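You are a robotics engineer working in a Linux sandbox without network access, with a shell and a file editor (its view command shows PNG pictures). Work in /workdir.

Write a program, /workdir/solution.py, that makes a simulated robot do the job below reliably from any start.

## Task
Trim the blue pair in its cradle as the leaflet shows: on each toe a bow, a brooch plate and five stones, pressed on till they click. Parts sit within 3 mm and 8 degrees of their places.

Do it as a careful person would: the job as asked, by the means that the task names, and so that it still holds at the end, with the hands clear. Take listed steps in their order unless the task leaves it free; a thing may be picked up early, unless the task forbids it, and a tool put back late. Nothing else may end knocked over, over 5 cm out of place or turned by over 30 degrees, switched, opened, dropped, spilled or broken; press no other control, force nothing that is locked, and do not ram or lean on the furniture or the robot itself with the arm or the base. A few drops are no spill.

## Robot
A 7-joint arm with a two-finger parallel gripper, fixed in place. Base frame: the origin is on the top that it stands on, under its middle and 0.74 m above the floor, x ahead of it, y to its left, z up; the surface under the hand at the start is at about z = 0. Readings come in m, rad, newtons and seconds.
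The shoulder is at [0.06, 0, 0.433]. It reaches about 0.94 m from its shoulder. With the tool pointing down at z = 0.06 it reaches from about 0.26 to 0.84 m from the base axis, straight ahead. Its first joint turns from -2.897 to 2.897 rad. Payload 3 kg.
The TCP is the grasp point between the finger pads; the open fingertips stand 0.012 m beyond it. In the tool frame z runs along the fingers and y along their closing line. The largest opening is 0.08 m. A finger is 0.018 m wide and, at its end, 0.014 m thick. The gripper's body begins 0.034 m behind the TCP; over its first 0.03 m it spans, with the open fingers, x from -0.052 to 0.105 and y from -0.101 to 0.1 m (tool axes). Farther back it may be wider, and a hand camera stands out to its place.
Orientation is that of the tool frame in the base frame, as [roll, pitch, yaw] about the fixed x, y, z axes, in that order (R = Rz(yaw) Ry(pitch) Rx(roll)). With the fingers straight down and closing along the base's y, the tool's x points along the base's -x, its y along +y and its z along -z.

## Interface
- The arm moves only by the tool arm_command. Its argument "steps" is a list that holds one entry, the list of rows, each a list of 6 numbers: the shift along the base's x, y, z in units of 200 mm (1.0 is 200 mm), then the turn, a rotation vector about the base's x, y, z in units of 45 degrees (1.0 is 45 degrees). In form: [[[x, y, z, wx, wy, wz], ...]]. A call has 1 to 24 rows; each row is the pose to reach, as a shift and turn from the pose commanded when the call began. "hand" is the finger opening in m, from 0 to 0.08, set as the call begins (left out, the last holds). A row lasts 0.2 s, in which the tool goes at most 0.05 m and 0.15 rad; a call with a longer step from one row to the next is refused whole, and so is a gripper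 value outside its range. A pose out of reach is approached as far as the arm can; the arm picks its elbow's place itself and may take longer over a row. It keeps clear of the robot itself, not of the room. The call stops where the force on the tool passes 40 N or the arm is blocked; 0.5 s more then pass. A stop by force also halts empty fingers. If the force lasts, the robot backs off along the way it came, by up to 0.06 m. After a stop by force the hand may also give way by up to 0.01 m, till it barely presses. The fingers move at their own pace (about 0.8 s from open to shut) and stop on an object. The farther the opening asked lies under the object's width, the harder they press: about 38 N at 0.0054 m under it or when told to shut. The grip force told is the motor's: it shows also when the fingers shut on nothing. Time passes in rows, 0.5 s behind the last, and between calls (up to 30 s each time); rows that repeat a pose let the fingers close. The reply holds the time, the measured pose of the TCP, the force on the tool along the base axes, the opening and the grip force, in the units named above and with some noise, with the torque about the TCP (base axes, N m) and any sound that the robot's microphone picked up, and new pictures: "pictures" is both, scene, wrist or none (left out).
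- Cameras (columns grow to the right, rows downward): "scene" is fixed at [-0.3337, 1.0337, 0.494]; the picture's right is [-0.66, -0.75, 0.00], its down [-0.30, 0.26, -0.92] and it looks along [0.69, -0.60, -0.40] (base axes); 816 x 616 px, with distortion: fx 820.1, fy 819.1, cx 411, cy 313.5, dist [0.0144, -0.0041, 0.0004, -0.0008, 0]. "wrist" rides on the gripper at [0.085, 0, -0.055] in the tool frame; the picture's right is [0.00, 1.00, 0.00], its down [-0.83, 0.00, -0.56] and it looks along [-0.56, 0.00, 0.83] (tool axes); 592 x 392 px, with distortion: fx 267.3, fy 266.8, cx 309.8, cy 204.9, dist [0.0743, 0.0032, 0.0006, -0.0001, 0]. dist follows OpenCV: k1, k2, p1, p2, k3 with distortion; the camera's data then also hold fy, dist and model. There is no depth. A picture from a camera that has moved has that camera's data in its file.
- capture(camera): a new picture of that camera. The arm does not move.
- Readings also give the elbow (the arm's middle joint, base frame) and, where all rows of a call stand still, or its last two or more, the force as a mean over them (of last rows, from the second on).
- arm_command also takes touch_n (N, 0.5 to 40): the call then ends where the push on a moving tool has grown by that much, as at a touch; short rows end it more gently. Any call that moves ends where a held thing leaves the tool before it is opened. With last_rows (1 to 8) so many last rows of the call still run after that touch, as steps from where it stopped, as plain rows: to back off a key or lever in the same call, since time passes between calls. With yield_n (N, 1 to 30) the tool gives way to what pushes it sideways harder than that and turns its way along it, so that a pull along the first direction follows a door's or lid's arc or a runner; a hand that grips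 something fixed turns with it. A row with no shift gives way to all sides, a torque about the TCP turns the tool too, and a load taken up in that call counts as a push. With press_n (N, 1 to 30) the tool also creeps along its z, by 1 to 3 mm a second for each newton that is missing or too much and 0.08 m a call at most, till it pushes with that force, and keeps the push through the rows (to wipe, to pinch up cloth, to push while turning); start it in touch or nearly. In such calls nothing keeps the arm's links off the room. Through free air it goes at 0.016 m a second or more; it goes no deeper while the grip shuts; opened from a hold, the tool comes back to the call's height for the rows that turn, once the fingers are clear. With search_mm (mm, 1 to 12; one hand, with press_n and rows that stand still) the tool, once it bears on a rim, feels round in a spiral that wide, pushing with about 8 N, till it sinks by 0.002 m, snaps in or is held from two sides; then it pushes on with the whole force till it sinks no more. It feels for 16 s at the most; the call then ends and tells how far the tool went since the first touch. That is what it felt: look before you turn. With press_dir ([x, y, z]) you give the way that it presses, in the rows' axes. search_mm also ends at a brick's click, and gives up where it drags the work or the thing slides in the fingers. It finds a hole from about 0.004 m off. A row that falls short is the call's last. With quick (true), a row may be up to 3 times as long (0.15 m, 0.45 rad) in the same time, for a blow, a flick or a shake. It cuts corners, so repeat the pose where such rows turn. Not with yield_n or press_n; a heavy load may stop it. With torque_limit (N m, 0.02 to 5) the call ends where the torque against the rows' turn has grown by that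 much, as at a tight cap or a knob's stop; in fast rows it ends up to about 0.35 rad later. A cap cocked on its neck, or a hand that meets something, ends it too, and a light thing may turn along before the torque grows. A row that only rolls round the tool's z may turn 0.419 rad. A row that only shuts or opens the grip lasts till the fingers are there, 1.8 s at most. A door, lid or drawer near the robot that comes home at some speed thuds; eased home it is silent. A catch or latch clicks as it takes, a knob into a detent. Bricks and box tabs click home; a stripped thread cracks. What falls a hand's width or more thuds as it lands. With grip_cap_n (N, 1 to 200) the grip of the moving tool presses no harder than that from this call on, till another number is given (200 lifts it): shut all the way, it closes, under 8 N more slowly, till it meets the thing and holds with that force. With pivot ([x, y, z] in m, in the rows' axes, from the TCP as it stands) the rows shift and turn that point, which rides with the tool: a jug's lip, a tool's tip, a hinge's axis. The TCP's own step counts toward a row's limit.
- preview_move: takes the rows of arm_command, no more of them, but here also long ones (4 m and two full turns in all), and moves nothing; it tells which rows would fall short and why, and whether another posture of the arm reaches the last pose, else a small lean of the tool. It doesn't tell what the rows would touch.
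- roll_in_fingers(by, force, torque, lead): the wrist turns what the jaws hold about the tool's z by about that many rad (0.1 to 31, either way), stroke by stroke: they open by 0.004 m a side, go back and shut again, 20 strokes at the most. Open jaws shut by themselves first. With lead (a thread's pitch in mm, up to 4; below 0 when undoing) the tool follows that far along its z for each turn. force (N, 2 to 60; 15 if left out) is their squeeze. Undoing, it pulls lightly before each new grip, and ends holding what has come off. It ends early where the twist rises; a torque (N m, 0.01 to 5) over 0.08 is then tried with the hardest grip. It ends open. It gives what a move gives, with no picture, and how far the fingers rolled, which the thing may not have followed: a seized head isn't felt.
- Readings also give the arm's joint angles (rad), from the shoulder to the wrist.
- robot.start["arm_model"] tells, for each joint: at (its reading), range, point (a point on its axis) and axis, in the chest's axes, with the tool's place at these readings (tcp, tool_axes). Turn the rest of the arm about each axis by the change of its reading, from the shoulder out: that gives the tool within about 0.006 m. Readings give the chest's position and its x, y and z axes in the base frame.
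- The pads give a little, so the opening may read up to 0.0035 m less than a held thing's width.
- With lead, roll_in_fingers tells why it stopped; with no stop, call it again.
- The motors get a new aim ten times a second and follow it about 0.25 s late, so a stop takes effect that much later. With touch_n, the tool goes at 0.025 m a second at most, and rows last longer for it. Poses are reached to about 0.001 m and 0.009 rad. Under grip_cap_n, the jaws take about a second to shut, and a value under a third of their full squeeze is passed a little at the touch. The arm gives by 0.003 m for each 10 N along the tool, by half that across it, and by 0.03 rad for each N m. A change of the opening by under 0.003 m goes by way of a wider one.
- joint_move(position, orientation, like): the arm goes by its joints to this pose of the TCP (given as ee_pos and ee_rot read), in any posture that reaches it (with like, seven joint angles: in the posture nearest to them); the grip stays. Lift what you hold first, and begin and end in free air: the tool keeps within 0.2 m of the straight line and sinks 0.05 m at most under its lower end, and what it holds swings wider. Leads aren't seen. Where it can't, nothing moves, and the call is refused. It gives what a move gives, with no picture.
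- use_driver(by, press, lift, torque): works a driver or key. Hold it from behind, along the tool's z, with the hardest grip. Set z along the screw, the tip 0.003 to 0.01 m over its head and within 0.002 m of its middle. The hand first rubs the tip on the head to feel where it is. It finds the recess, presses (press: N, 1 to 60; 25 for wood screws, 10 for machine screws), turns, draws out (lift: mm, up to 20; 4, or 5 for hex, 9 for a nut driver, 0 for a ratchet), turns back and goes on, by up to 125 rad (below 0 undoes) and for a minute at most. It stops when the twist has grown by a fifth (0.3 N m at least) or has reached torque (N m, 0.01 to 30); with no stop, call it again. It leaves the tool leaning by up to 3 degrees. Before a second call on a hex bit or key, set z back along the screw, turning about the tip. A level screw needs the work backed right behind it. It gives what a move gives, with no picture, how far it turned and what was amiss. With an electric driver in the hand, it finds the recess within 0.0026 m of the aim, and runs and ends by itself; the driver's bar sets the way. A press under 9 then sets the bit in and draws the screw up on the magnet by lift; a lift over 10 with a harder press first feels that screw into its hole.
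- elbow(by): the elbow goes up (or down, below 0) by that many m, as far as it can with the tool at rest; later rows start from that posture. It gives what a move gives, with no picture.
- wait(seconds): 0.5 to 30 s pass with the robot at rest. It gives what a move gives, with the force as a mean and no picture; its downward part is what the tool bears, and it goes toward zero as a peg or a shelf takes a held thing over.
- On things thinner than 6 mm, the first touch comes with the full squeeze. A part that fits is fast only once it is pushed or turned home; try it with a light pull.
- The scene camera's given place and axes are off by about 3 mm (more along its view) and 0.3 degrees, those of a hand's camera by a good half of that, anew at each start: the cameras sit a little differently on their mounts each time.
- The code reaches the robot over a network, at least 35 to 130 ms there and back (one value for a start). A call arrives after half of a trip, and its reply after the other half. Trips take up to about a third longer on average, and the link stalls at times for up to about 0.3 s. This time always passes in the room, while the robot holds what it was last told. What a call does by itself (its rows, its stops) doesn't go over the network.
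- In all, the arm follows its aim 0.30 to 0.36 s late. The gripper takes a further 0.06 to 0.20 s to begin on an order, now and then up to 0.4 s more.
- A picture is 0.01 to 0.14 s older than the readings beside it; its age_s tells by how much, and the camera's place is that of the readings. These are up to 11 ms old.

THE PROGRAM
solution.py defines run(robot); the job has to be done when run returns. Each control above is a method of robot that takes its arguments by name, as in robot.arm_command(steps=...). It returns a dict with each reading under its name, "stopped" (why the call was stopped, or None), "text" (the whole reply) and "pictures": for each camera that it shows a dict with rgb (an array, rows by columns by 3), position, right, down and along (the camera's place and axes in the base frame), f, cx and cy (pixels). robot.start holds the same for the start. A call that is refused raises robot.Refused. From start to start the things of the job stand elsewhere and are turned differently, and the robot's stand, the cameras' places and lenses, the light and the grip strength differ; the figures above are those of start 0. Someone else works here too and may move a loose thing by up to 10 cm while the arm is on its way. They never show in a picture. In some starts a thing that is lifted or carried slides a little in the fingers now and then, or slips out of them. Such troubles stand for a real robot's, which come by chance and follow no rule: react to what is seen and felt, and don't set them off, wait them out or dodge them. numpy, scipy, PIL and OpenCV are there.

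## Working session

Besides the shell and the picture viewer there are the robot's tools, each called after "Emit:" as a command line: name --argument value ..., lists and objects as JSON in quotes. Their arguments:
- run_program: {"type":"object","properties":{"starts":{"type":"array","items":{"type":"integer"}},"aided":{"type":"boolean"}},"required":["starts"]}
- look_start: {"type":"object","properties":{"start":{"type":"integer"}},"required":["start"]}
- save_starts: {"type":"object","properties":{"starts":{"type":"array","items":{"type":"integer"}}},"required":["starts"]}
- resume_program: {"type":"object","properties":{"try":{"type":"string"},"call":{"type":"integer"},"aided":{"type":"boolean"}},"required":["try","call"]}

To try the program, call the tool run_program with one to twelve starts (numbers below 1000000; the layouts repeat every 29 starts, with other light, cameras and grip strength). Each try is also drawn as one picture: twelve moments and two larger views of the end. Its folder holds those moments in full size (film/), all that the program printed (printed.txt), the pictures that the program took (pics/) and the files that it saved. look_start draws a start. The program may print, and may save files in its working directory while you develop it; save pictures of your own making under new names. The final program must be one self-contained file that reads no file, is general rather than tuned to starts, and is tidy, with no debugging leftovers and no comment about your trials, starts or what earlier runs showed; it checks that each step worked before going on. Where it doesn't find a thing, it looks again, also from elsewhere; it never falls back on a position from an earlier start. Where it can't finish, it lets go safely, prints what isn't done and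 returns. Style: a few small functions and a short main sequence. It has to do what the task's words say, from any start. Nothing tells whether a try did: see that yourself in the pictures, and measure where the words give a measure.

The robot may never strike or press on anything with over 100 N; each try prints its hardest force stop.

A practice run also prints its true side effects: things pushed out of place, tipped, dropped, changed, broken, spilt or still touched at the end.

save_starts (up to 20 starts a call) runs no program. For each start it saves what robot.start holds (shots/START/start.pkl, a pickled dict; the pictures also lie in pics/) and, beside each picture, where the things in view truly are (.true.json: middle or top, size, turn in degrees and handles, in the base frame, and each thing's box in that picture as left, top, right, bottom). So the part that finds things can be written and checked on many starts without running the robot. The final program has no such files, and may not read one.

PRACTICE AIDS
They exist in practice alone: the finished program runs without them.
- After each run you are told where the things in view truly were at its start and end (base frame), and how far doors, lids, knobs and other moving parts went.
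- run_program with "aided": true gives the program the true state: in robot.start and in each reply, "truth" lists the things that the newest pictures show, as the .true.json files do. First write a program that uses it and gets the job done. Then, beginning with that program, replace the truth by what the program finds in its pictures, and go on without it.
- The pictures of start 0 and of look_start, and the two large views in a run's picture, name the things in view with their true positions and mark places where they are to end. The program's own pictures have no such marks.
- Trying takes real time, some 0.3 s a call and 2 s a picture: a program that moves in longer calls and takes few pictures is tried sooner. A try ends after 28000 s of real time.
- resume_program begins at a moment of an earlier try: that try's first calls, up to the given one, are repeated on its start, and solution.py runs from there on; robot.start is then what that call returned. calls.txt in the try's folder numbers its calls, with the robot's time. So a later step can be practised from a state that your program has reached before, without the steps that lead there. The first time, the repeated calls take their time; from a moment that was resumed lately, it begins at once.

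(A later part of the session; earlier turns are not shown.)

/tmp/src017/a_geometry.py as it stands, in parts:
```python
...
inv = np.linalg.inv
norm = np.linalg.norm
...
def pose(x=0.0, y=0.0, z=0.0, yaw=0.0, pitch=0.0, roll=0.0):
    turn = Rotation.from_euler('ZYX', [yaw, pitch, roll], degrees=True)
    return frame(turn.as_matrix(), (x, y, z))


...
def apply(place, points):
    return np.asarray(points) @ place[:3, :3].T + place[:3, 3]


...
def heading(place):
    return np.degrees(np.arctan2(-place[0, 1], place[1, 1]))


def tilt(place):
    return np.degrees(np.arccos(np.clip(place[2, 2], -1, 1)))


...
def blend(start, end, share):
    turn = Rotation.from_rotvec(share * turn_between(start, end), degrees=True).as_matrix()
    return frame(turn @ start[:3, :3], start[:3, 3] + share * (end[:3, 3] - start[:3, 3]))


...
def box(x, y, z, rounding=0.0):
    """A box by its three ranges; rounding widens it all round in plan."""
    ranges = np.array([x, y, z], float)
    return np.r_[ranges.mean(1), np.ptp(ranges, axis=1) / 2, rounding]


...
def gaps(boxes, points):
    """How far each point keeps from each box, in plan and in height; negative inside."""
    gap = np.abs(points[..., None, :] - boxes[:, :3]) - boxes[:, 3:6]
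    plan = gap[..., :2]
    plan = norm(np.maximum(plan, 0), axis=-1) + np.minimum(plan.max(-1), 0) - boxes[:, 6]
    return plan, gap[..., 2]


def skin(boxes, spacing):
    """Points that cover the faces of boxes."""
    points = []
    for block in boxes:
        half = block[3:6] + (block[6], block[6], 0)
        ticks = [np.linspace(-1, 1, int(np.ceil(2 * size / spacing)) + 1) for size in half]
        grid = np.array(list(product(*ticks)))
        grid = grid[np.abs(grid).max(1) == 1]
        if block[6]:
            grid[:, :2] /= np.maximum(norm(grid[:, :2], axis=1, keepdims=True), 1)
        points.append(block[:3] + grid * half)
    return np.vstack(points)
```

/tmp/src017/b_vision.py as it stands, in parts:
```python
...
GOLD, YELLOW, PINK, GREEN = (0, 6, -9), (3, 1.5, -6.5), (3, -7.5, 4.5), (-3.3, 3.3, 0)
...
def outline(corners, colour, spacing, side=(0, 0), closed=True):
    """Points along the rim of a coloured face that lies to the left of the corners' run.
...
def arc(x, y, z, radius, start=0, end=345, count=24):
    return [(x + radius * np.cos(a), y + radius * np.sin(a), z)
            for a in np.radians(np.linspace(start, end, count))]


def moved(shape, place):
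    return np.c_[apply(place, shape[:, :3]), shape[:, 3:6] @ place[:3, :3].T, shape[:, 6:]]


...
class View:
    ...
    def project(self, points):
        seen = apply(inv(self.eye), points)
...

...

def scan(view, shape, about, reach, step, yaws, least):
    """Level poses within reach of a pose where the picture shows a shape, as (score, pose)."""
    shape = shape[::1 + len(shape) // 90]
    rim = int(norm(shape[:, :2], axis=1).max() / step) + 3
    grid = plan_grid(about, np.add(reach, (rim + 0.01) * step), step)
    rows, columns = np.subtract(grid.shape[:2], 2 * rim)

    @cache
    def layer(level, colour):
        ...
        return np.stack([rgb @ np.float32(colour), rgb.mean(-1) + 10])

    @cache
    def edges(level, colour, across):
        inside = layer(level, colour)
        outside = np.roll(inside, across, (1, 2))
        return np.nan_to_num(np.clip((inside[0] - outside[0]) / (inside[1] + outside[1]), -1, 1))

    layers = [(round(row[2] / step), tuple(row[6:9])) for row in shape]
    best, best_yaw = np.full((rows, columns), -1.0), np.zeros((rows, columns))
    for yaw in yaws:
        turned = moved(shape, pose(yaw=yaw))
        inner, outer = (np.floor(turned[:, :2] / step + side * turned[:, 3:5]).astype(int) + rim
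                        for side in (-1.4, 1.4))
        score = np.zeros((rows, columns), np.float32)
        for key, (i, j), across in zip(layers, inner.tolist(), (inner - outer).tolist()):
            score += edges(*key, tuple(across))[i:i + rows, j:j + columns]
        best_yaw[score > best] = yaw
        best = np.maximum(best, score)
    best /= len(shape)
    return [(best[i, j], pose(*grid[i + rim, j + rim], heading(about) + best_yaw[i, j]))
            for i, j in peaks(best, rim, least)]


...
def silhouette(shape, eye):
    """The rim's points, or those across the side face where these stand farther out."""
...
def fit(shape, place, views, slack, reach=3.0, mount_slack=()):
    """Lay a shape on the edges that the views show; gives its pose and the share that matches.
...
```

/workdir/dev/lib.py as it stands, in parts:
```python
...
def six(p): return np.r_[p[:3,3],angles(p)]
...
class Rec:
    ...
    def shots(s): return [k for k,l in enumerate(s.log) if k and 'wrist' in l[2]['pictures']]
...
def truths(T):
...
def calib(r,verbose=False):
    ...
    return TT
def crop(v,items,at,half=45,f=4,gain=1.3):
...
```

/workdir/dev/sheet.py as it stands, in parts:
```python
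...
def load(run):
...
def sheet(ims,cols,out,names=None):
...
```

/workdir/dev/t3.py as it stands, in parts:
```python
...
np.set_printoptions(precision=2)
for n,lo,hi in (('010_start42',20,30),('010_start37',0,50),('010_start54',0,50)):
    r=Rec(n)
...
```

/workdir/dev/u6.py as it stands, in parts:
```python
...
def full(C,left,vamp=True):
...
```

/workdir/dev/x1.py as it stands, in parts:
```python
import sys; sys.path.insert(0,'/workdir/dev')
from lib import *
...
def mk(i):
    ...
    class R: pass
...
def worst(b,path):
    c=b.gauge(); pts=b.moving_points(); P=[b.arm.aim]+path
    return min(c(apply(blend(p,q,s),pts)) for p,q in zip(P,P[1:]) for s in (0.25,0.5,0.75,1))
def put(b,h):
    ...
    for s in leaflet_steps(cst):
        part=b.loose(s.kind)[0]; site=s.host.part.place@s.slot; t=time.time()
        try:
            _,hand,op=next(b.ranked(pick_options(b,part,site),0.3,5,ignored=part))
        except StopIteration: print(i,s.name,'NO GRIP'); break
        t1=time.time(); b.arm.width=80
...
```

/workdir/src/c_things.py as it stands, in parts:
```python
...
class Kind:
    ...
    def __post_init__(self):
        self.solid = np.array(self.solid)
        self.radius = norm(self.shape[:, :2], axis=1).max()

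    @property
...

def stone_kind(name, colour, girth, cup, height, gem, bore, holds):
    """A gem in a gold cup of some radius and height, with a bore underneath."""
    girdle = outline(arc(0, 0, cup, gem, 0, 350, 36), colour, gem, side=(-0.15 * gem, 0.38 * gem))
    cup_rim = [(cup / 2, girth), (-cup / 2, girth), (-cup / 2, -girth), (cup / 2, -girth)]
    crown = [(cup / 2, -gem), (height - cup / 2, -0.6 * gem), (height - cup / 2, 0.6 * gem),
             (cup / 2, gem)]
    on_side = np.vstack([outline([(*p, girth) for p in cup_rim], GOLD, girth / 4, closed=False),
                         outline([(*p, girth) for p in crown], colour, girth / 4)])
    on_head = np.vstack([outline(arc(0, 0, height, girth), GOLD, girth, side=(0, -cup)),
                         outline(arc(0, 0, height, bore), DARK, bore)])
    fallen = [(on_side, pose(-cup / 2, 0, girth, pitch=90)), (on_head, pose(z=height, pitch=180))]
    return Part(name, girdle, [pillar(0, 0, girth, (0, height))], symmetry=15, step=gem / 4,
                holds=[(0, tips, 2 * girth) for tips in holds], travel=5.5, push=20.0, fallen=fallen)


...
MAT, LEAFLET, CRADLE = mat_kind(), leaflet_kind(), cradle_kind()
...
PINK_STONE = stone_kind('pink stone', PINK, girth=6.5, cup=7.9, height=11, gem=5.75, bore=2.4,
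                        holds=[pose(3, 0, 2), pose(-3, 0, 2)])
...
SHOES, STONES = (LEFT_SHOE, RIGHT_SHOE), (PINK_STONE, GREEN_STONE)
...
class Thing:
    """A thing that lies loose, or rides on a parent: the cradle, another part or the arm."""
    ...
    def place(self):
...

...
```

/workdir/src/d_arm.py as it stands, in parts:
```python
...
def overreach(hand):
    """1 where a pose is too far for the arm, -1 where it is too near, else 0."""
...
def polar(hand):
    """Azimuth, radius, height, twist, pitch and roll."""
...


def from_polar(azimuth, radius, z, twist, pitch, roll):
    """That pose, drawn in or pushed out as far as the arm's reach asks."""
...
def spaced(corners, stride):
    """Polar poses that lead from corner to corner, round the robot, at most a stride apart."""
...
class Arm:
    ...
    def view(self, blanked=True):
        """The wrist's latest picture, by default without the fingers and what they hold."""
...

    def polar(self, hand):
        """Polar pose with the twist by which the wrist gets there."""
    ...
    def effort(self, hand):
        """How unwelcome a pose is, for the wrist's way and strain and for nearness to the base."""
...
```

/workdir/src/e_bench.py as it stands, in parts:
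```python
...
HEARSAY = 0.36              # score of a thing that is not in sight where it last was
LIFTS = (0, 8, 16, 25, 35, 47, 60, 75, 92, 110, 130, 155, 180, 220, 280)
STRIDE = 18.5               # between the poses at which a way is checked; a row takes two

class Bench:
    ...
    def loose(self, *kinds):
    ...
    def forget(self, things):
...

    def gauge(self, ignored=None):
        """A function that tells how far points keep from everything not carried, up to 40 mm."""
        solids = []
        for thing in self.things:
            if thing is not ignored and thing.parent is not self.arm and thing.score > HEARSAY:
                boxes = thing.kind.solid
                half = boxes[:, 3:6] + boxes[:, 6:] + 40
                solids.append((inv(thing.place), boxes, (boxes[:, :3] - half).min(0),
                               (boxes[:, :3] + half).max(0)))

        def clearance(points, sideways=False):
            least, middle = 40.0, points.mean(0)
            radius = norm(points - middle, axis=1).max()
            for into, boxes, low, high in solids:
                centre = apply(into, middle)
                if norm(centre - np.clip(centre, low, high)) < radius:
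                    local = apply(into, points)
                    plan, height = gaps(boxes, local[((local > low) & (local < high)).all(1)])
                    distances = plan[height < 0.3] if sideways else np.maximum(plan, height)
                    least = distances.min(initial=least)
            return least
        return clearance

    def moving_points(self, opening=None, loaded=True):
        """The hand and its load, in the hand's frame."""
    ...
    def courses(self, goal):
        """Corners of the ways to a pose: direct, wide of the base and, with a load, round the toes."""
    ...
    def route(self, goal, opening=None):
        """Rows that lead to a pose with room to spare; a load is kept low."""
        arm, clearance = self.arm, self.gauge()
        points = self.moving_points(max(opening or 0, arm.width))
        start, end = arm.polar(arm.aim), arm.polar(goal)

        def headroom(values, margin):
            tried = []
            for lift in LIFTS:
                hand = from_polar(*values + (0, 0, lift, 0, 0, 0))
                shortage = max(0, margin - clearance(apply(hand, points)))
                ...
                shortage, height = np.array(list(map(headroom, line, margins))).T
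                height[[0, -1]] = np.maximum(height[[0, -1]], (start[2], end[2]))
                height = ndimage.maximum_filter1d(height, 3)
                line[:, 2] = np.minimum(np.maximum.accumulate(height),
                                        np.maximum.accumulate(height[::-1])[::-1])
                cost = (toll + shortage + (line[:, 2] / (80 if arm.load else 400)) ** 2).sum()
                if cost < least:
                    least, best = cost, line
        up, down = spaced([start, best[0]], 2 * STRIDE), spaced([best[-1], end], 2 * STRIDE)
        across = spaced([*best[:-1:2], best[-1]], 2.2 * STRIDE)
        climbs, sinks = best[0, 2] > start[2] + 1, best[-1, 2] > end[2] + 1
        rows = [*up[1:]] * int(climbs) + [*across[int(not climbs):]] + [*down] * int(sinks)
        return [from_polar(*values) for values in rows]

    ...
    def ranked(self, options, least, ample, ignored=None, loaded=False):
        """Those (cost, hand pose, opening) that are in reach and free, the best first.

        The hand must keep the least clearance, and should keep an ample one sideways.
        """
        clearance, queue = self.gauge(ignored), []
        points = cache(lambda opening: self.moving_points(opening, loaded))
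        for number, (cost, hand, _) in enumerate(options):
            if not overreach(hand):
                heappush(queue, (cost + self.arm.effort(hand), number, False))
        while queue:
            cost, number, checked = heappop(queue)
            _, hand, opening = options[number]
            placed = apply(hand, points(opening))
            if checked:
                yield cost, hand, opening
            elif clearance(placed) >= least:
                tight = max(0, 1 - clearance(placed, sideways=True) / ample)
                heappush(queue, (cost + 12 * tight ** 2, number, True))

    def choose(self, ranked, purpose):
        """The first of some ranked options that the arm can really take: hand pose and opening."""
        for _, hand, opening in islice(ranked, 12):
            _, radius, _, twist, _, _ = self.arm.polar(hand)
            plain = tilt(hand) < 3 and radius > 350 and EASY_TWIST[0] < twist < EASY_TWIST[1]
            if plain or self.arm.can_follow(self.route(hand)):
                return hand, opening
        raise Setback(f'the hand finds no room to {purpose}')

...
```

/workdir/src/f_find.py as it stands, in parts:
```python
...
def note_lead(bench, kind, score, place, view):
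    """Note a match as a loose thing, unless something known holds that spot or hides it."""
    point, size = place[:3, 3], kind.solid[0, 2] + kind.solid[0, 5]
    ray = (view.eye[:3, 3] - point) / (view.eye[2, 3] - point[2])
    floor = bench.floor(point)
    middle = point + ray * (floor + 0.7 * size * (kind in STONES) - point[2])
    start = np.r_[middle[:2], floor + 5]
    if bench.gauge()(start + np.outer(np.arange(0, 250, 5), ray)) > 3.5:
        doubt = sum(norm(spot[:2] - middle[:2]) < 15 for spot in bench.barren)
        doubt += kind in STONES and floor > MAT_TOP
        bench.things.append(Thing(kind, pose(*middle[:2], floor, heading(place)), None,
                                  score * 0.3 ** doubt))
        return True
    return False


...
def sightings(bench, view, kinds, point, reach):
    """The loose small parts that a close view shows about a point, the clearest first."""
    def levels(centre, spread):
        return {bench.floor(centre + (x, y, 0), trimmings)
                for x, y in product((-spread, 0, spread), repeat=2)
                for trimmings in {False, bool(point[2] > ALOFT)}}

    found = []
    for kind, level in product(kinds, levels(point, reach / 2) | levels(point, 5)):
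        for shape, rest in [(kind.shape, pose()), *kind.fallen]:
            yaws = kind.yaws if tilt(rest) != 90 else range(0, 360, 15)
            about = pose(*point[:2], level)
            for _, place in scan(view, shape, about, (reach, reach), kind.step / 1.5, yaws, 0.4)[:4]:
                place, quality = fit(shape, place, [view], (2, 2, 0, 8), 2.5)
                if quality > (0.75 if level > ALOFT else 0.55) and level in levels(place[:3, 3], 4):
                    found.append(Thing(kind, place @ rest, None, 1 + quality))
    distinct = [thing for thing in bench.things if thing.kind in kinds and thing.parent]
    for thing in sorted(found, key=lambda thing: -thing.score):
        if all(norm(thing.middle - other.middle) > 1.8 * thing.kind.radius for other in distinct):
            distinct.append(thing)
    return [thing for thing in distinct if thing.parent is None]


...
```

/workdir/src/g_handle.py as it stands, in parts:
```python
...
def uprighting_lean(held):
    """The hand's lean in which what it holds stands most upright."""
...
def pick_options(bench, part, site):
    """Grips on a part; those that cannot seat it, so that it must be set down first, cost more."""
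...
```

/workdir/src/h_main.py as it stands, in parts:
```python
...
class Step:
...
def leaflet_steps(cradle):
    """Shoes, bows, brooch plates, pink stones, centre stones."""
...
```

```bash
cd /workdir && python3 - <<'E'
import re
p='src/e_bench.py'; s=open(p).read()
s=s.replace('''LIFTS = (0, 8, 16, 25, 35, 47, 60, 75, 92, 110, 130, 155, 180, 220, 280)
''','''MARGINS = np.array([0, 4, 8, 14, 24, 34])   # room that a way may keep from the things
''')
s=s.replace('''    def gauge(self, ignored=None):
        """A function that tells how far points keep from everything not carried, up to 40 mm."""
        solids = []
        for thing in self.things:
            if thing is not ignored and thing.parent is not self.arm and thing.score > HEARSAY:
                boxes = thing.kind.solid
                half = boxes[:, 3:6] + boxes[:, 6:] + 40
                solids.append((inv(thing.place), boxes, (boxes[:, :3] - half).min(0),
                               (boxes[:, :3] + half).max(0)))

        def clearance(points, sideways=False):
            least, middle = 40.0, points.mean(0)
            radius = norm(points - middle, axis=1).max()
            for into, boxes, low, high in solids:
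                centre = apply(into, middle)
                if norm(centre - np.clip(centre, low, high)) < radius:
                    local = apply(into, points)
                    plan, height = gaps(boxes, local[((local > low) & (local < high)).all(1)])
                    distances = plan[height < 0.3] if sideways else np.maximum(plan, height)
                    least = distances.min(initial=least)
            return least
        return clearance
''','''    def obstacles(self, ignored=None):
        return [thing for thing in self.things
                if thing is not ignored and thing.parent is not self.arm and thing.score > HEARSAY]

    def gauge(self, ignored=None, most=5.0):
        """A function that tells how far points keep from the obstacles: in all, and sideways."""
        solids = [(inv(thing.place), thing.kind.solid) for thing in self.obstacles(ignored)]
        bounds = [apply(thing.place, thing.kind.corners) for thing in self.obstacles(ignored)]
        lows = np.array([corners.min((0, 1)) for corners in bounds]) - 2 * most
        highs = np.array([corners.max((0, 1)) for corners in bounds]) + 2 * most

        def clearance(points):
            least, sideways = most, most
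            for k in np.flatnonzero(((points.max(0) > lows) & (points.min(0) < highs)).all(1)):
                near = points[points[:, 2] < highs[k, 2]]
                near = near[((near > lows[k]) & (near < highs[k])).all(1)]
                if len(near):
                    plan, height = gaps(solids[k][1], apply(solids[k][0], near))
                    least = np.maximum(plan, height).min(initial=least)
                    sideways = plan[height < 0.3].min(initial=sideways)
            return least, sideways
        return clearance

    def relief(self):
        """A function that tells how far points must rise to keep each margin from the obstacles."""
        def cells(points):
            return np.rint(points[:, :2] / 2 + 600).astype(np.int32)

        tops = np.zeros((1200, 1200), np.float32)
        blocks = [corners for thing in self.obstacles()
                  for corners in apply(thing.place, thing.kind.corners)]
        for corners in sorted(blocks, key=lambda corners: corners[:, 2].max()):
            cv2.fillConvexPoly(tops, cv2.convexHull(cells(corners)), corners[:, 2].max())
        maps = np.dstack([cv2.dilate(tops, np.ones((m + 1, m + 1))) + int(m) for m in MARGINS])

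        def rises(points):
            column, row = np.clip(cells(points), 0, 1199).T
            return np.maximum((maps[row, column] - points[:, 2:]).max(0), 0)
        return rises
''')
old=s[s.index('        arm, clearance = self.arm, self.gauge()'):s.index('        up, down = spaced')]
new='''        arm, rises = self.arm, self.relief()
        points = self.moving_points(max(opening or 0, arm.width))
        start, end = arm.polar(arm.aim), arm.polar(goal)

        def headroom(values, margin):
            lifts = rises(apply(from_polar(*values), points))
            shortage = np.maximum(margin - MARGINS, 0) + np.maximum(lifts - 280, 0)
            k = np.argmin(shortage + lifts / 40)
            return shortage[k], values[2] + min(lifts[k], 280)

        least, best = np.inf, None
        for corners in self.courses(goal):
            line = spaced(corners, STRIDE)
            inward = np.minimum(np.arange(len(line)), np.arange(len(line))[::-1])
            margins = np.minimum(4 + 5 * inward, 24 if arm.load else 34)
            for _ in range(2):
                shortage, line[:, 2] = np.array(list(map(headroom, line, margins))).T
            line[[0, -1], 2] = np.maximum(line[[0, -1], 2], (start[2], end[2]))
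            height = ndimage.maximum_filter1d(line[:, 2], 3)
            line[:, 2] = np.minimum(np.maximum.accumulate(height),
                                    np.maximum.accumulate(height[::-1])[::-1])
            cost = (1 + shortage + np.maximum(0, 320 - line[:, 1]) / 25
                    + (line[:, 2] / (80 if arm.load else 400)) ** 2).sum()
            if cost < least:
                least, best = cost, line
'''
s=s.replace(old,new)
old=s[s.index('        clearance, queue = self.gauge(ignored), []'):s.index('    def choose')]
new='''        clearance, queue = self.gauge(ignored, ample), []
        points = cache(lambda opening: self.moving_points(opening, loaded))
        for number, (cost, hand, _) in enumerate(options):
            if not overreach(hand):
                heappush(queue, (cost + self.arm.effort(hand), number, False))
        while queue:
            cost, number, checked = heappop(queue)
            _, hand, opening = options[number]
            if checked:
                yield cost, hand, opening
                continue
            room, sideways = clearance(apply(hand, points(opening)))
            if room >= least:
                heappush(queue, (cost + 12 * (1 - sideways / ample) ** 2, number, True))

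'''
s=s.replace(old,new)
open(p,'w').write(s)
p='src/f_find.py'; s=open(p).read()
s=s.replace("ray)) > 3.5:","ray))[0] > 3.5:")
open(p,'w').write(s)
p='src/c_things.py'; s=open(p).read()
s=s.replace('''        self.solid = np.array(self.solid)
''','''        self.solid = np.array(self.solid)
        self.corners = np.array([corners_of(block) for block in self.solid])
''')
open(p,'w').write(s)
p='src/a_geometry.py'; s=open(p).read()
s=s.replace('''def skin(boxes, spacing):''','''def corners_of(block):
    """Points round the lower and upper rim of a box."""
    turns = np.radians(np.arange(15, 360, 30))
    outward = np.c_[np.cos(turns), np.sin(turns), 0 * turns]
    rim = np.sign(outward) * block[3:6] + outward * block[6]
    return block[:3] + np.vstack([rim + (0, 0, side * block[5]) for side in (-1, 1)])


def skin(boxes, spacing):''')
# faster pose and angles
open(p,'w').write(s)
p='dev/x1.py'; s=open(p).read()
s=s.replace("c=b.gauge();","c=b.gauge(None,40);").replace("c(apply(blend(p,q,s),pts))","c(apply(blend(p,q,s),pts))[0]")
s=s.replace("part=b.loose(s.kind)[0];","\n        if not b.loose(s.kind): continue\n        part=b.loose(s.kind)[0];").replace("print(i,s.name,'NO GRIP'); break","print(i,s.name,'NO GRIP'); b.forget([part]); continue")
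open(p,'w').write(s)
E
grep -n "gauge\|clearance" src/*.py; (python3 dev/x1.py 1 > /tmp/a.txt 2>&1 &  python3 dev/x1.py 7 > /tmp/b.txt 2>&1; wait); cat /tmp/a.txt /tmp/b.txt
```

```text
src/e_bench.py:38:    def gauge(self, ignored=None, most=5.0):
src/e_bench.py:45:        def clearance(points):
src/e_bench.py:55:        return clearance
src/e_bench.py:149:        The hand must keep the least clearance, and should keep an ample one sideways.
src/e_bench.py:151:        clearance, queue = self.gauge(ignored, ample), []
src/e_bench.py:162:            room, sideways = clearance(apply(hand, points(opening)))
src/f_find.py:42:    if bench.gauge()(start + np.outer(np.arange(0, 250, 5), ray))[0] > 3.5:
1 left shoe opt 0.0s | go n28 38 0.11 clr 14 | carry n52 36 0.13 clr 6 zmax 171 1.0s
1 right shoe opt 0.0s | go n16 39 0.01 clr 14 | carry n11 39 0.01 clr 6 zmax 101 0.3s
1 bow on the lef opt 0.1s | go n20 36 0.13 clr 17 | carry n13 36 0.01 clr 6 zmax 124 0.2s
1 bow on the rig opt 0.1s | go n12 39 0.01 clr 17 | carry n15 37 0.00 clr 6 zmax 124 0.3s
1 brooch plate o opt 0.3s | go n15 36 0.00 clr 12 | carry n11 36 0.01 clr 6 zmax 120 0.3s
1 brooch plate o opt 0.3s | go n11 35 0.01 clr 12 | carry n15 36 0.00 clr 6 zmax 123 0.4s
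1 pink stone on  opt 2.2s | go n13 35 0.13 clr 8 | carry n8 37 0.05 clr 6 zmax 125 0.3s
1 pink stone on  opt 1.9s | go n14 38 0.03 clr 8 | carry n15 37 0.13 clr 4 zmax 128 0.3s
1 pink stone on  opt 3.3s | go n23 29 0.13 clr 7 | carry n12 33 0.13 clr 4 zmax 128 0.4s
1 pink stone on  opt 3.4s | go n13 38 0.10 clr 4 | carry n15 39 0.13 clr 4 zmax 179 0.3s
1 pink stone on  opt 2.1s | go n13 37 0.03 clr 8 | carry n18 40 0.10 clr 6 zmax 130 0.3s
1 pink stone on  opt 4.9s | go n19 33 0.13 clr 1 | carry n15 39 0.01 clr 1 zmax 184 0.4s
1 pink stone on  opt 3.0s | go n21 39 0.13 clr 8 | carry n13 36 0.07 clr 4 zmax 130 0.3s
1 pink stone on  opt 3.0s | go n17 38 0.04 clr 8 | carry n19 36 0.07 clr 4 zmax 130 0.4s
1 centre stone o opt 2.4s | go n14 38 0.09 clr 15 | carry n14 39 0.07 clr 2 zmax 179 0.3s
7 left shoe opt 0.0s | go n19 39 0.00 clr 14 | carry n16 40 0.00 clr 6 zmax 181 0.5s
7 right shoe opt 0.0s | go n9 35 0.01 clr 14 | carry n15 38 0.00 clr 6 zmax 199 0.4s
7 bow on the lef opt 0.1s | go n16 38 0.13 clr 17 | carry n17 37 0.04 clr 6 zmax 124 0.5s
7 bow on the rig opt 0.1s | go n16 36 0.00 clr 17 | carry n12 39 0.02 clr 6 zmax 124 0.4s
7 brooch plate o opt 0.3s | go n12 39 0.02 clr 12 | carry n17 37 0.01 clr 6 zmax 134 0.4s
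7 brooch plate o opt 0.3s | go n17 39 0.01 clr 12 | carry n14 36 0.02 clr 6 zmax 120 0.5s
7 pink stone on  opt 1.7s | go n9 37 0.04 clr 8 | carry n13 39 0.09 clr 6 zmax 125 0.4s
7 pink stone on  opt 2.6s | go n13 38 0.08 clr 8 | carry n13 34 0.07 clr 4 zmax 125 0.4s
7 pink stone on  opt 2.6s | go n14 40 0.03 clr 8 | carry n16 36 0.13 clr 6 zmax 161 0.5s
7 pink stone on  opt 2.6s | go n14 37 0.03 clr 7 | carry n19 36 0.13 clr 4 zmax 161 0.5s
7 pink stone on the right shoe NO GRIP
7 pink stone on  opt 1.3s | go n11 31 0.12 clr 5 | carry n9 35 0.12 clr 5 zmax 117 0.3s
7 pink stone on  opt 3.3s | go n8 26 0.09 clr 5 | carry n21 33 0.12 clr 6 zmax 132 1.0s
7 pink stone on  opt 2.8s | go n15 40 0.06 clr 8 | carry n15 40 0.05 clr 4 zmax 130 0.5s
7 centre stone o opt 2.6s | go n11 33 0.00 clr 15 | carry n13 37 0.03 clr 2 zmax 173 0.4s
```

```bash
cd /workdir && cat > dev/x2.py <<'E'
import sys; sys.path.insert(0,'/workdir/dev')
from x1 import *
def alltruth(i):
    T={}
    for d in glob.glob('/workdir/shots/*'):
        if int(d.split('/')[-1])%29==i:
            for f in glob.glob(d+'/pics/*.true.json'):
                for t in json.load(open(f))['things']: T[(t['name'],)+tuple(np.round(t['centre'],2))]=t
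            break
    return list(T.values())
for i in map(int,sys.argv[1:]):
    b,F=mk(i); b.things=b.things[:3]+truths(alltruth(i))
    cr=b.loose(CRADLE)[0]; cst=Step('c',CRADLE); cst.part=cr; S=leaflet_steps(cst)
    b.forget(b.loose(*SHOES))
    for s in S[:6]:
        s.part=Thing(s.kind,s.slot,s.host.part); b.things.append(s.part)
    res=[]; n=len(b.loose(*STONES))
    for part in b.loose(*STONES):
        site=S[6].host.part.place@(S[6].slot if part.kind is PINK_STONE else S[-1].slot)
        if part.kind is PINK_STONE: site=S[6].host.part.place@S[8].slot
        opts=pick_options(b,part,site); put(b,from_polar(polar(part.place)[0],450,200,45,0,0))
        o=next(b.ranked(opts,0.3,5,ignored=part),None)
        loc=apply(inv(F),part.place[:3,3]).round().astype(int)[:2].tolist()
        if o is None:
            keep=b.things; b.things=[t for t in keep if t.kind not in STONES]
            o2=next(b.ranked(opts,0.3,5,ignored=part),None)
            b.things=[t for t in keep if t.parent is None]
            o3=next(b.ranked(opts,0.3,5,ignored=part),None); b.things=keep
            res.append(f'{part.kind.name[:4]}{loc} NONE; alone {o2 and round(tilt(o2[1]))}; noshoes {o3 and round(tilt(o3[1]))}')
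        elif tilt(o[1])>1 or o[0]>8: res.append(f'{part.kind.name[:4]}{loc} r{polar(part.place)[1]:.0f} lean {tilt(o[1]):.0f} c{o[0]:.0f}')
    print(i,n,'cradle',six(inv(F)@cr.place)[[0,1,3]].round(),' | '.join(res),flush=True)
E
(python3 dev/x2.py $(seq 0 14) > /tmp/a.txt 2>&1 &  python3 dev/x2.py $(seq 15 28) > /tmp/b.txt 2>&1; wait); cat /tmp/a.txt /tmp/b.txt
```

```text
0 9 cradle [375. 220.   0.] pink[334, 364] r539 lean 8 c2
1 9 cradle [341. 278. 177.] pink[267, 425] r473 lean 8 c4 | pink[176, 310] r331 lean 32 c14
2 9 cradle [ 387.  238. -176.] pink[395, 637] r779 lean 8 c2
3 9 cradle [395. 199. -81.] 
4 9 cradle [372. 202.  98.] pink[519, 642] r780 lean 8 c2 | pink[206, 165] r231 lean 8 c6 | pink[464, 367] r556 lean 15 c4
5 9 cradle [375. 220.   0.] pink[500, 358] NONE; alone None; noshoes 0
6 9 cradle [375. 220.   0.] pink[314, 359] r417 lean 15 c6
7 9 cradle [375. 220.   0.] pink[494, 366] NONE; alone None; noshoes 0 | pink[298, 366] r437 lean 15 c4
8 9 cradle [413. 186. -91.] 
9 9 cradle [375. 220.   0.] 
10 9 cradle [375. 220.   0.] 
11 9 cradle [375. 220.   0.] 
12 9 cradle [342. 226.  -8.] pink[476, 673] r791 lean 8 c4
13 9 cradle [375. 220.   0.] pink[126, 438] NONE; alone None; noshoes None | cent[344, 375] r470 lean 8 c2 | pink[494, 378] r576 lean 8 c3 | pink[211, 192] NONE; alone None; noshoes 8
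14 9 cradle [375. 220.   0.] 
15 9 cradle [361. 226.   9.] 
16 9 cradle [375. 220.   0.] pink[491, 359] r594 lean 45 c33
17 9 cradle [375. 220.   0.] pink[339, 645] r796 lean 8 c2 | pink[201, 142] r280 lean 8 c4
18 9 cradle [375. 220.   0.] pink[333, 365] r513 lean 8 c2
19 9 cradle [375. 220.   0.] pink[493, 376] r607 lean 8 c3 | pink[440, 360] r559 lean 8 c6
20 9 cradle [375. 220.   0.] pink[499, 375] r629 lean 8 c3
21 9 cradle [375. 220.   0.] pink[147, 366] r474 lean 8 c4 | pink[516, 356] r645 lean 0 c11
22 9 cradle [375. 220.   0.] cent[283, 67] r233 lean 8 c5
23 9 cradle [364. 185. 173.] pink[501, 379] r633 lean 8 c3
24 9 cradle [375. 220.   0.] pink[216, 207] NONE; alone None; noshoes 0
25 9 cradle [375. 220.   0.] pink[148, 428] NONE; alone None; noshoes None | cent[178, 224] r253 lean 22 c8 | pink[519, 443] r638 lean 32 c9 | pink[517, 415] r617 lean 32 c9
26 9 cradle [375. 220.   0.] pink[440, 672] r831 lean 22 c6
27 9 cradle [340. 166.   0.] pink[308, 446] r526 lean 8 c4 | pink[450, 322] r524 lean 8 c4 | pink[304, 653] r710 lean 8 c4 | pink[323, 369] r470 lean 8 c4 | cent[69, 330] r338 lean 8 c3 | pink[410, 494] r622 lean 8 c4 | pink[351, 660] r735 lean 8 c4 | pink[387, 345] r493 lean 8 c4 | pink[431, 407] r568 lean 8 c4
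28 9 cradle [375. 220.   0.] pink[474, 490] r778 lean 8 c2
```

```bash
cd /workdir && cat > /tmp/p.py <<'E'
import sys; sys.path.insert(0,'/workdir/dev')
from x1 import *
for i in (13,25,27,1,15):
    b,F=mk(i); print(i,six(F))
    for t in json.load(open(f'/workdir/shots/{i}/pics/000_scene.true.json'))['things']:
        if 'stone' in t['name'] and (abs(t['foot_top_z'][0]-0.009)>0.0005 or t['foot_top_z'][1]-t['foot_top_z'][0] not in (0.011,0.019) and abs(t['foot_top_z'][1]-0.02)>0.0005 and abs(t['foot_top_z'][1]-0.028)>0.0005): print('  ',t, apply(inv(F),1000*np.array(t['centre'])))
print([t.place[:3,3] for t in mk(27)[0].things])
E
python3 /tmp/p.py
```

```text
13 [0. 0. 0. 0. 0. 0.]
   {'name': 'pink stone', 'centre': [0.126, 0.438, 0.007], 'size': [0.013, 0.013, 0.011], 'yaw': -90.0, 'tilt': 90, 'foot_top_z': [-0.003, 0.016], 'box': [513, 473, 528, 488]} [126. 438.   7.]
25 [0. 0. 0. 0. 0. 0.]
   {'name': 'pink stone', 'centre': [0.148, 0.428, 0.006], 'size': [0.013, 0.013, 0.011], 'yaw': -89.0, 'tilt': 90, 'foot_top_z': [-0.002, 0.014], 'box': [508, 477, 523, 493]} [148. 428.   6.]
27 [ 35.4  35.4   0.  -45.    0.    0. ]
   {'name': 'green centre stone', 'centre': [0.317, 0.22, 0.009], 'size': [0.018, 0.018, 0.019], 'yaw': 44.0, 'tilt': 0, 'foot_top_z': [0.0, 0.019], 'box': [590, 408, 606, 427]} [ 68.6 329.7   9. ]
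1 [0. 0. 0. 0. 0. 0.]
   {'name': 'green centre stone', 'centre': [0.135, 0.415, 0.009], 'size': [0.018, 0.018, 0.019], 'yaw': -86.0, 'tilt': 90, 'foot_top_z': [-0.002, 0.019], 'box': [535, 415, 558, 438]} [135. 415.   9.]
15 [  0.   0.   0. -45.   0.   0.]
   {'name': 'pink stone', 'centre': [0.43, 0.229, 0.006], 'size': [0.013, 0.013, 0.011], 'yaw': 108.0, 'tilt': 0, 'foot_top_z': [0.0, 0.011], 'box': [453, 447, 465, 461]} [142.1 466.    6. ]
   {'name': 'pink stone', 'centre': [0.485, 0.286, 0.006], 'size': [0.013, 0.013, 0.011], 'yaw': 97.0, 'tilt': 0, 'foot_top_z': [0.0, 0.011], 'box': [416, 480, 430, 495]} [140.7 545.2   6. ]
[array([0., 0., 0.]), array([437.7, -50.2,   0. ]), array([730.4, -40.3,   0. ]), array([393., -88.,   9.]), array([ 230.5, -340.4,   -1. ]), array([ 256.4, -185.4,    9. ]), array([608., 283.,  21.]), array([709., 182.,  21.]), array([656., 235.,  21.]), array([762., 129.,  21.]), array([569., 133.,   9.]), array([581., -55.,   9.]), array([712., 282.,   9.]), array([525.,  68.,   9.]), array([317., 220.,   0.]), array([675.,  95.,   9.]), array([750., 254.,   9.]), array([553.,   6.,   9.]), array([628.,  18.,   9.])]
```

```bash
cd /workdir && cat > dev/x3.py <<'E'
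import sys; sys.path.insert(0,'/workdir/dev')
from x1 import *
ims=[]
for run,i in (('010_start54',25),('010_start42',13),('010_start30',1),('010_start44',15)):
    r=Rec(run); TT=calib(r); b,F=mk(i)
    cr=b.loose(CRADLE)[0]; cst=Step('c',CRADLE); cst.part=cr; S=leaflet_steps(cst); b.forget(b.loose(*SHOES))
    for s in S[:6]:
        s.part=Thing(s.kind,s.slot,s.host.part); b.things.append(s.part)
    for t in r.truth:
        if t.get('tilt',0)>45:
            c=1000*np.array(t['centre']); b.forget([x for x in b.loose(*STONES) if norm(x.middle-c)<15])
            best=min((k for k in r.shots()),key=lambda k:norm(r.view(k).hand[:3,3]-c))
            v=r.view(best); f=sightings(b,v,STONES,c,40); f=[x for x in f if norm(x.middle-c)<15]
            print(run,c,best,[(x.kind.name,six(inv(F)@x.place)) for x in f]); ims.append(crop(v,[],c,60,3))
            for part in f:
                site=S[6].host.part.place@S[6].slot; put(b,from_polar(polar(part.place)[0],450,200,45,0,0))
                for c_,h,op in islice(b.ranked(pick_options(b,part,site),0.3,5,ignored=part),3):
                    held=inv(h)@part.place; L=uprighting_lean(held); print('   ',round(c_,1),six(inv(F)@h),op,'lean',L,'rest tilt',round(tilt(pose(pitch=L)@held)))
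sheet(ims,4,'v/a.png',list(range(len(ims))))
E
python3 dev/x3.py
```

```text
010_start54 [148. 428.   6.] 26 [('pink stone', array([145.7, 427.8,   0. ,   0. ,   0. ,   0. ]))]
    2.0 [ 142.7  427.8   14.3 -180.     0.     0. ] 28.0 lean 0 rest tilt 0
    2.2 [ 142.4  427.8   15.4 -180.    -8.     0. ] 28.0 lean -8 rest tilt 0
    3.0 [ 142.7  427.8   14.1 -180.     0.     0. ] 28.0 lean 0 rest tilt 0
010_start42 [126. 438.   7.] 26 []
010_start30 [135. 415.   9.] 25 []
```

View /workdir/v/a.png

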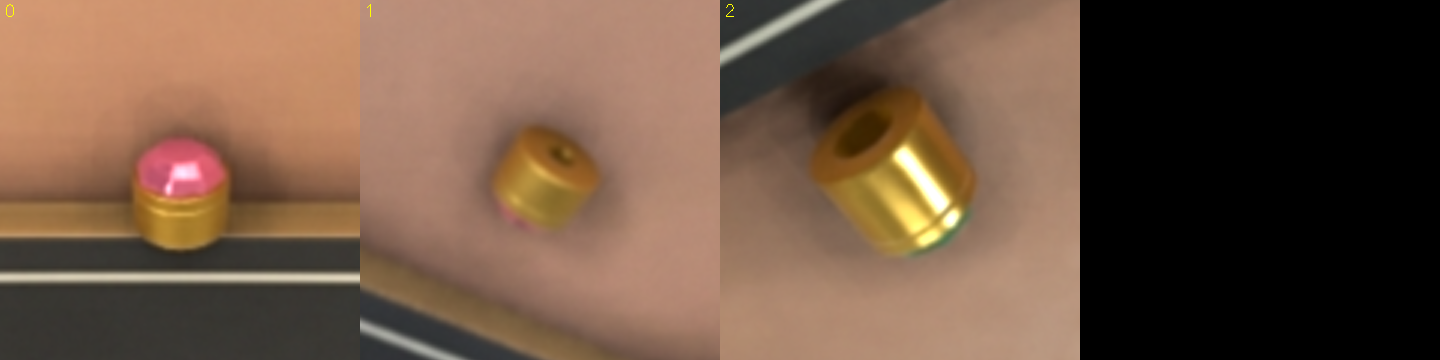

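```bash
cd /workdir && python3 - <<'E'
p='src/c_things.py'; s=open(p).read()
old=s[s.index('def stone_kind('):s.index('    on_head =')]
new='''def lying_shape(colour, girth, cup, height, gem):
    """A stone on its side, with the gem towards x and the frame under the middle of the cup."""
    def rim(x, radius, way):
        return [(x, way * y, z) for z, y, _ in arc(girth, 0, 0, radius, -65, 65, 6)]

    base, mouth = rim(-cup / 2, girth, -1), rim(cup / 2, girth, 1)
    girdle, table = rim(cup / 2, gem, -1), rim(height - cup / 2, 0.55 * gem, 1)
    runs = (([mouth[-1], *base, mouth[0]], GOLD), ([girdle[-1], *table, girdle[0]], colour),
            (mouth, GOLD), (girdle, colour))
    edges = [outline(run, tint, girth / 5, closed=False) for run, tint in runs]
    for edge in edges[:2]:
        edge[:, 10] = 2 * (girth - edge[:, 2])
    return np.vstack(edges)


def stone_kind(name, colour, girth, cup, height, gem, bore, holds):
    """A gem in a gold cup of some radius and height, with a bore underneath."""
    girdle = outline(arc(0, 0, cup, gem, 0, 350, 36), colour, gem, side=(-0.15 * gem, 0.38 * gem))
    on_side = lying_shape(colour, girth, cup, height, gem)
'''
s=s.replace(old,new); open(p,'w').write(s)
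p='src/b_vision.py'; s=open(p).read()
old=s[s.index("    layers = [(round(row[2]"):s.index("        inner, outer")]
new='''    best, best_yaw = np.full((rows, columns), -1.0), np.zeros((rows, columns))
    for yaw in yaws:
        turned = moved(shape, pose(yaw=yaw))
        if close:
            turned[:, :3] = silhouette(turned, apply(inv(about), view.eye[:3, 3]))
        layers = [(round(row[2] / step), tuple(row[6:9])) for row in turned.tolist()]
'''
s=s.replace(old,new).replace("def scan(view, shape, about, reach, step, yaws, least):","def scan(view, shape, about, reach, step, yaws, least, close=False):")
open(p,'w').write(s)
p='src/f_find.py'; s=open(p).read()
s=s.replace('''            about = pose(*point[:2], level)
            for _, place in scan(view, shape, about, (reach, reach), kind.step / 1.5, yaws, 0.4)[:4]:
''','''            for _, place in scan(view, shape, pose(*point[:2], level), (reach, reach),
                                 kind.step / 1.5, yaws, 0.35, close=True)[:4]:
''')
open(p,'w').write(s)
E
cat > dev/x4.py <<'E'
import sys; sys.path.insert(0,'/workdir/dev')
from x1 import *
ims=[]; names=[]
for run,i in (('010_start54',25),('010_start42',13),('010_start30',1),('010_start44',15)):
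    r=Rec(run); TT=calib(r); b,F=mk(i)
    C=[1000*np.array(t['centre']) for t in r.truth if t.get('tilt',0)>45]
    for k in r.shots():
        v=r.view(k)
        if v.eye[2,3]>200: continue
        for c in C:
            u=v.project(c[None])[0]
            if not(30<u[0]<560 and 30<u[1]<360) or norm(v.eye[:3,3]-c)>170: continue
            e=v.eye[:3,3]-c; print(run,k,'h',e[2].round(),'slant',np.degrees(np.arctan2(norm(e[:2]),e[2])).round()); best=[]
            for kind in STONES:
                for j,(shape,rest) in enumerate([(kind.shape,pose()),*kind.fallen]):
                    t=time.time(); S=scan(v,shape,pose(*c[:2],0),(20,20),kind.step/1.5,kind.yaws if j!=1 else range(0,360,15),0.1,True)[:1]
                    for sc,P in S:
                        P,q=fit(shape,P,[v],(2,2,0,8),2.5); best.append((q,shape,P))
                        print('    ',kind.name,j,round(float(sc),2),round(q,2),(apply(P@rest,[(0,0,kind.solid[0,2])])[0]-c),round(heading(P)),round(time.time()-t,2))
            q,shape,P=max(best,key=lambda x:x[0]); ims.append(crop(v,[(shape,P)],c,45,4)); names.append(f'{run[-2:]} {k}')
sheet(ims,4,'v/a.png',names)
E
python3 dev/x4.py
```

```text
010_start54 25 h 88.0 slant 11.0
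     pink stone 0 0.46 0.19 [-7.1 -0.8 -0.5] 0 0.02
     pink stone 1 0.94 0.87 [ 0.3 -0.4  0.5] -179 0.1
     pink stone 2 0.46 0.17 [ 6.5 -0.2 -0.5] 0 0.03
     centre stone 0 0.21 0.14 [13.4  1.2  3.5] 0 0.03
     centre stone 1 0.38 0.32 [ 1.3 -3.2  3. ] 2 0.11
     centre stone 2 0.48 0.19 [ 7.3 -1.8  3.5] 0 0.03
010_start54 26 h 91.0 slant 35.0
     pink stone 0 0.87 0.64 [-2.3 -0.2 -0.5] 0 0.02
     pink stone 1 0.95 0.85 [ 0.2 -0.2  0.5] -179 0.07
     pink stone 2 0.53 0.38 [10.1 -0.1 -0.5] 0 0.02
     centre stone 0 0.19 0.22 [10.8 -8.2  3.5] 0 0.02
     centre stone 1 0.4 0.26 [-2.3  2.   3. ] -166 0.1
     centre stone 2 0.34 0.15 [10.7  2.   3.5] 0 0.03
010_start42 25 h 91.0 slant 12.0
     pink stone 0 0.33 0.11 [ 8.4 -0.7 -1.5] 0 0.02
     pink stone 1 0.94 0.77 [ 0.4  0.3 -0.5] 0 0.07
     pink stone 2 0.51 0.4 [-2.4  0.6 -1.5] 0 0.02
     centre stone 0 0.11 0.14 [-4.6  0.6  2.5] 0 0.01
     centre stone 1 0.35 0.18 [ 2.7 -3.3  2. ] -93 0.07
     centre stone 2 0.29 0.1 [4.2 0.2 2.5] 0 0.03
010_start42 26 h 94.0 slant 34.0
     pink stone 0 0.22 0.17 [11.2 -2.6 -1.5] 0 0.03
     pink stone 1 0.68 0.74 [ 1.   0.  -0.5] -3 0.08
     pink stone 2 0.51 0.25 [-0.4 -0.4 -1.5] 0 0.03
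     centre stone 1 0.38 0.19 [-7.5 -6.   2. ] -113 0.12
     centre stone 2 0.4 0.15 [-13.2  -4.9   2.5] 0 0.03
010_start30 24 h 88.0 slant 11.0
     pink stone 0 0.32 0.17 [14.6 -2.4 -3.5] 0 0.03
     pink stone 1 0.48 0.43 [ 6.8  2.5 -2.5] 5 0.08
     pink stone 2 0.42 0.27 [11.1  3.5 -3.5] 0 0.03
     centre stone 0 0.32 0.25 [-1.1 -0.7  0.5] 0 0.03
     centre stone 1 0.93 0.67 [-0.4 -0.1  0. ] -176 0.08
     centre stone 2 0.52 0.12 [2.2 0.8 0.5] 0 0.03
010_start30 25 h 87.0 slant 36.0
     pink stone 0 0.19 0.17 [-17.2  -4.4  -3.5] 0 0.02
     pink stone 1 0.52 0.36 [-3.6  5.3 -2.5] 96 0.07
     pink stone 2 0.47 0.4 [ 9.6  1.7 -3.5] 0 0.02
     centre stone 0 0.1 0.19 [-0.4 -0.8  0.5] 0 0.02
     centre stone 1 0.65 0.53 [-0.6 -0.4  0. ] -175 0.08
     centre stone 2 0.48 0.33 [16.5 -1.6  0.5] 0 0.02
010_start30 30 h 87.0 slant 12.0
     pink stone 0 0.32 0.17 [14.   0.1 -3.5] 0 0.02
     pink stone 1 0.48 0.43 [ 6.7  3.  -2.5] 6 0.08
     pink stone 2 0.43 0.25 [-0.9 -0.1 -3.5] 0 0.03
     centre stone 0 0.35 0.33 [-1.5 -1.2  0.5] 0 0.02
     centre stone 1 0.92 0.79 [-0.4 -0.6  0. ] -176 0.12
     centre stone 2 0.53 0.25 [2.4 0.5 0.5] 0 0.03
010_start30 31 h 87.0 slant 35.0
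     pink stone 0 0.27 0.14 [-14.5   0.5  -3.5] 0 0.02
     pink stone 1 0.47 0.47 [ 8.7 -0.7 -2.5] -4 0.07
     pink stone 2 0.4 0.23 [13.7 -1.1 -3.5] 0 0.03
     centre stone 0 0.43 0.17 [-11.6  -5.3   0.5] 0 0.02
     centre stone 1 0.98 0.68 [-0. -0.  0.] -176 0.09
     centre stone 2 0.38 0.17 [ 2.1 -4.2  0.5] 0 0.03
```

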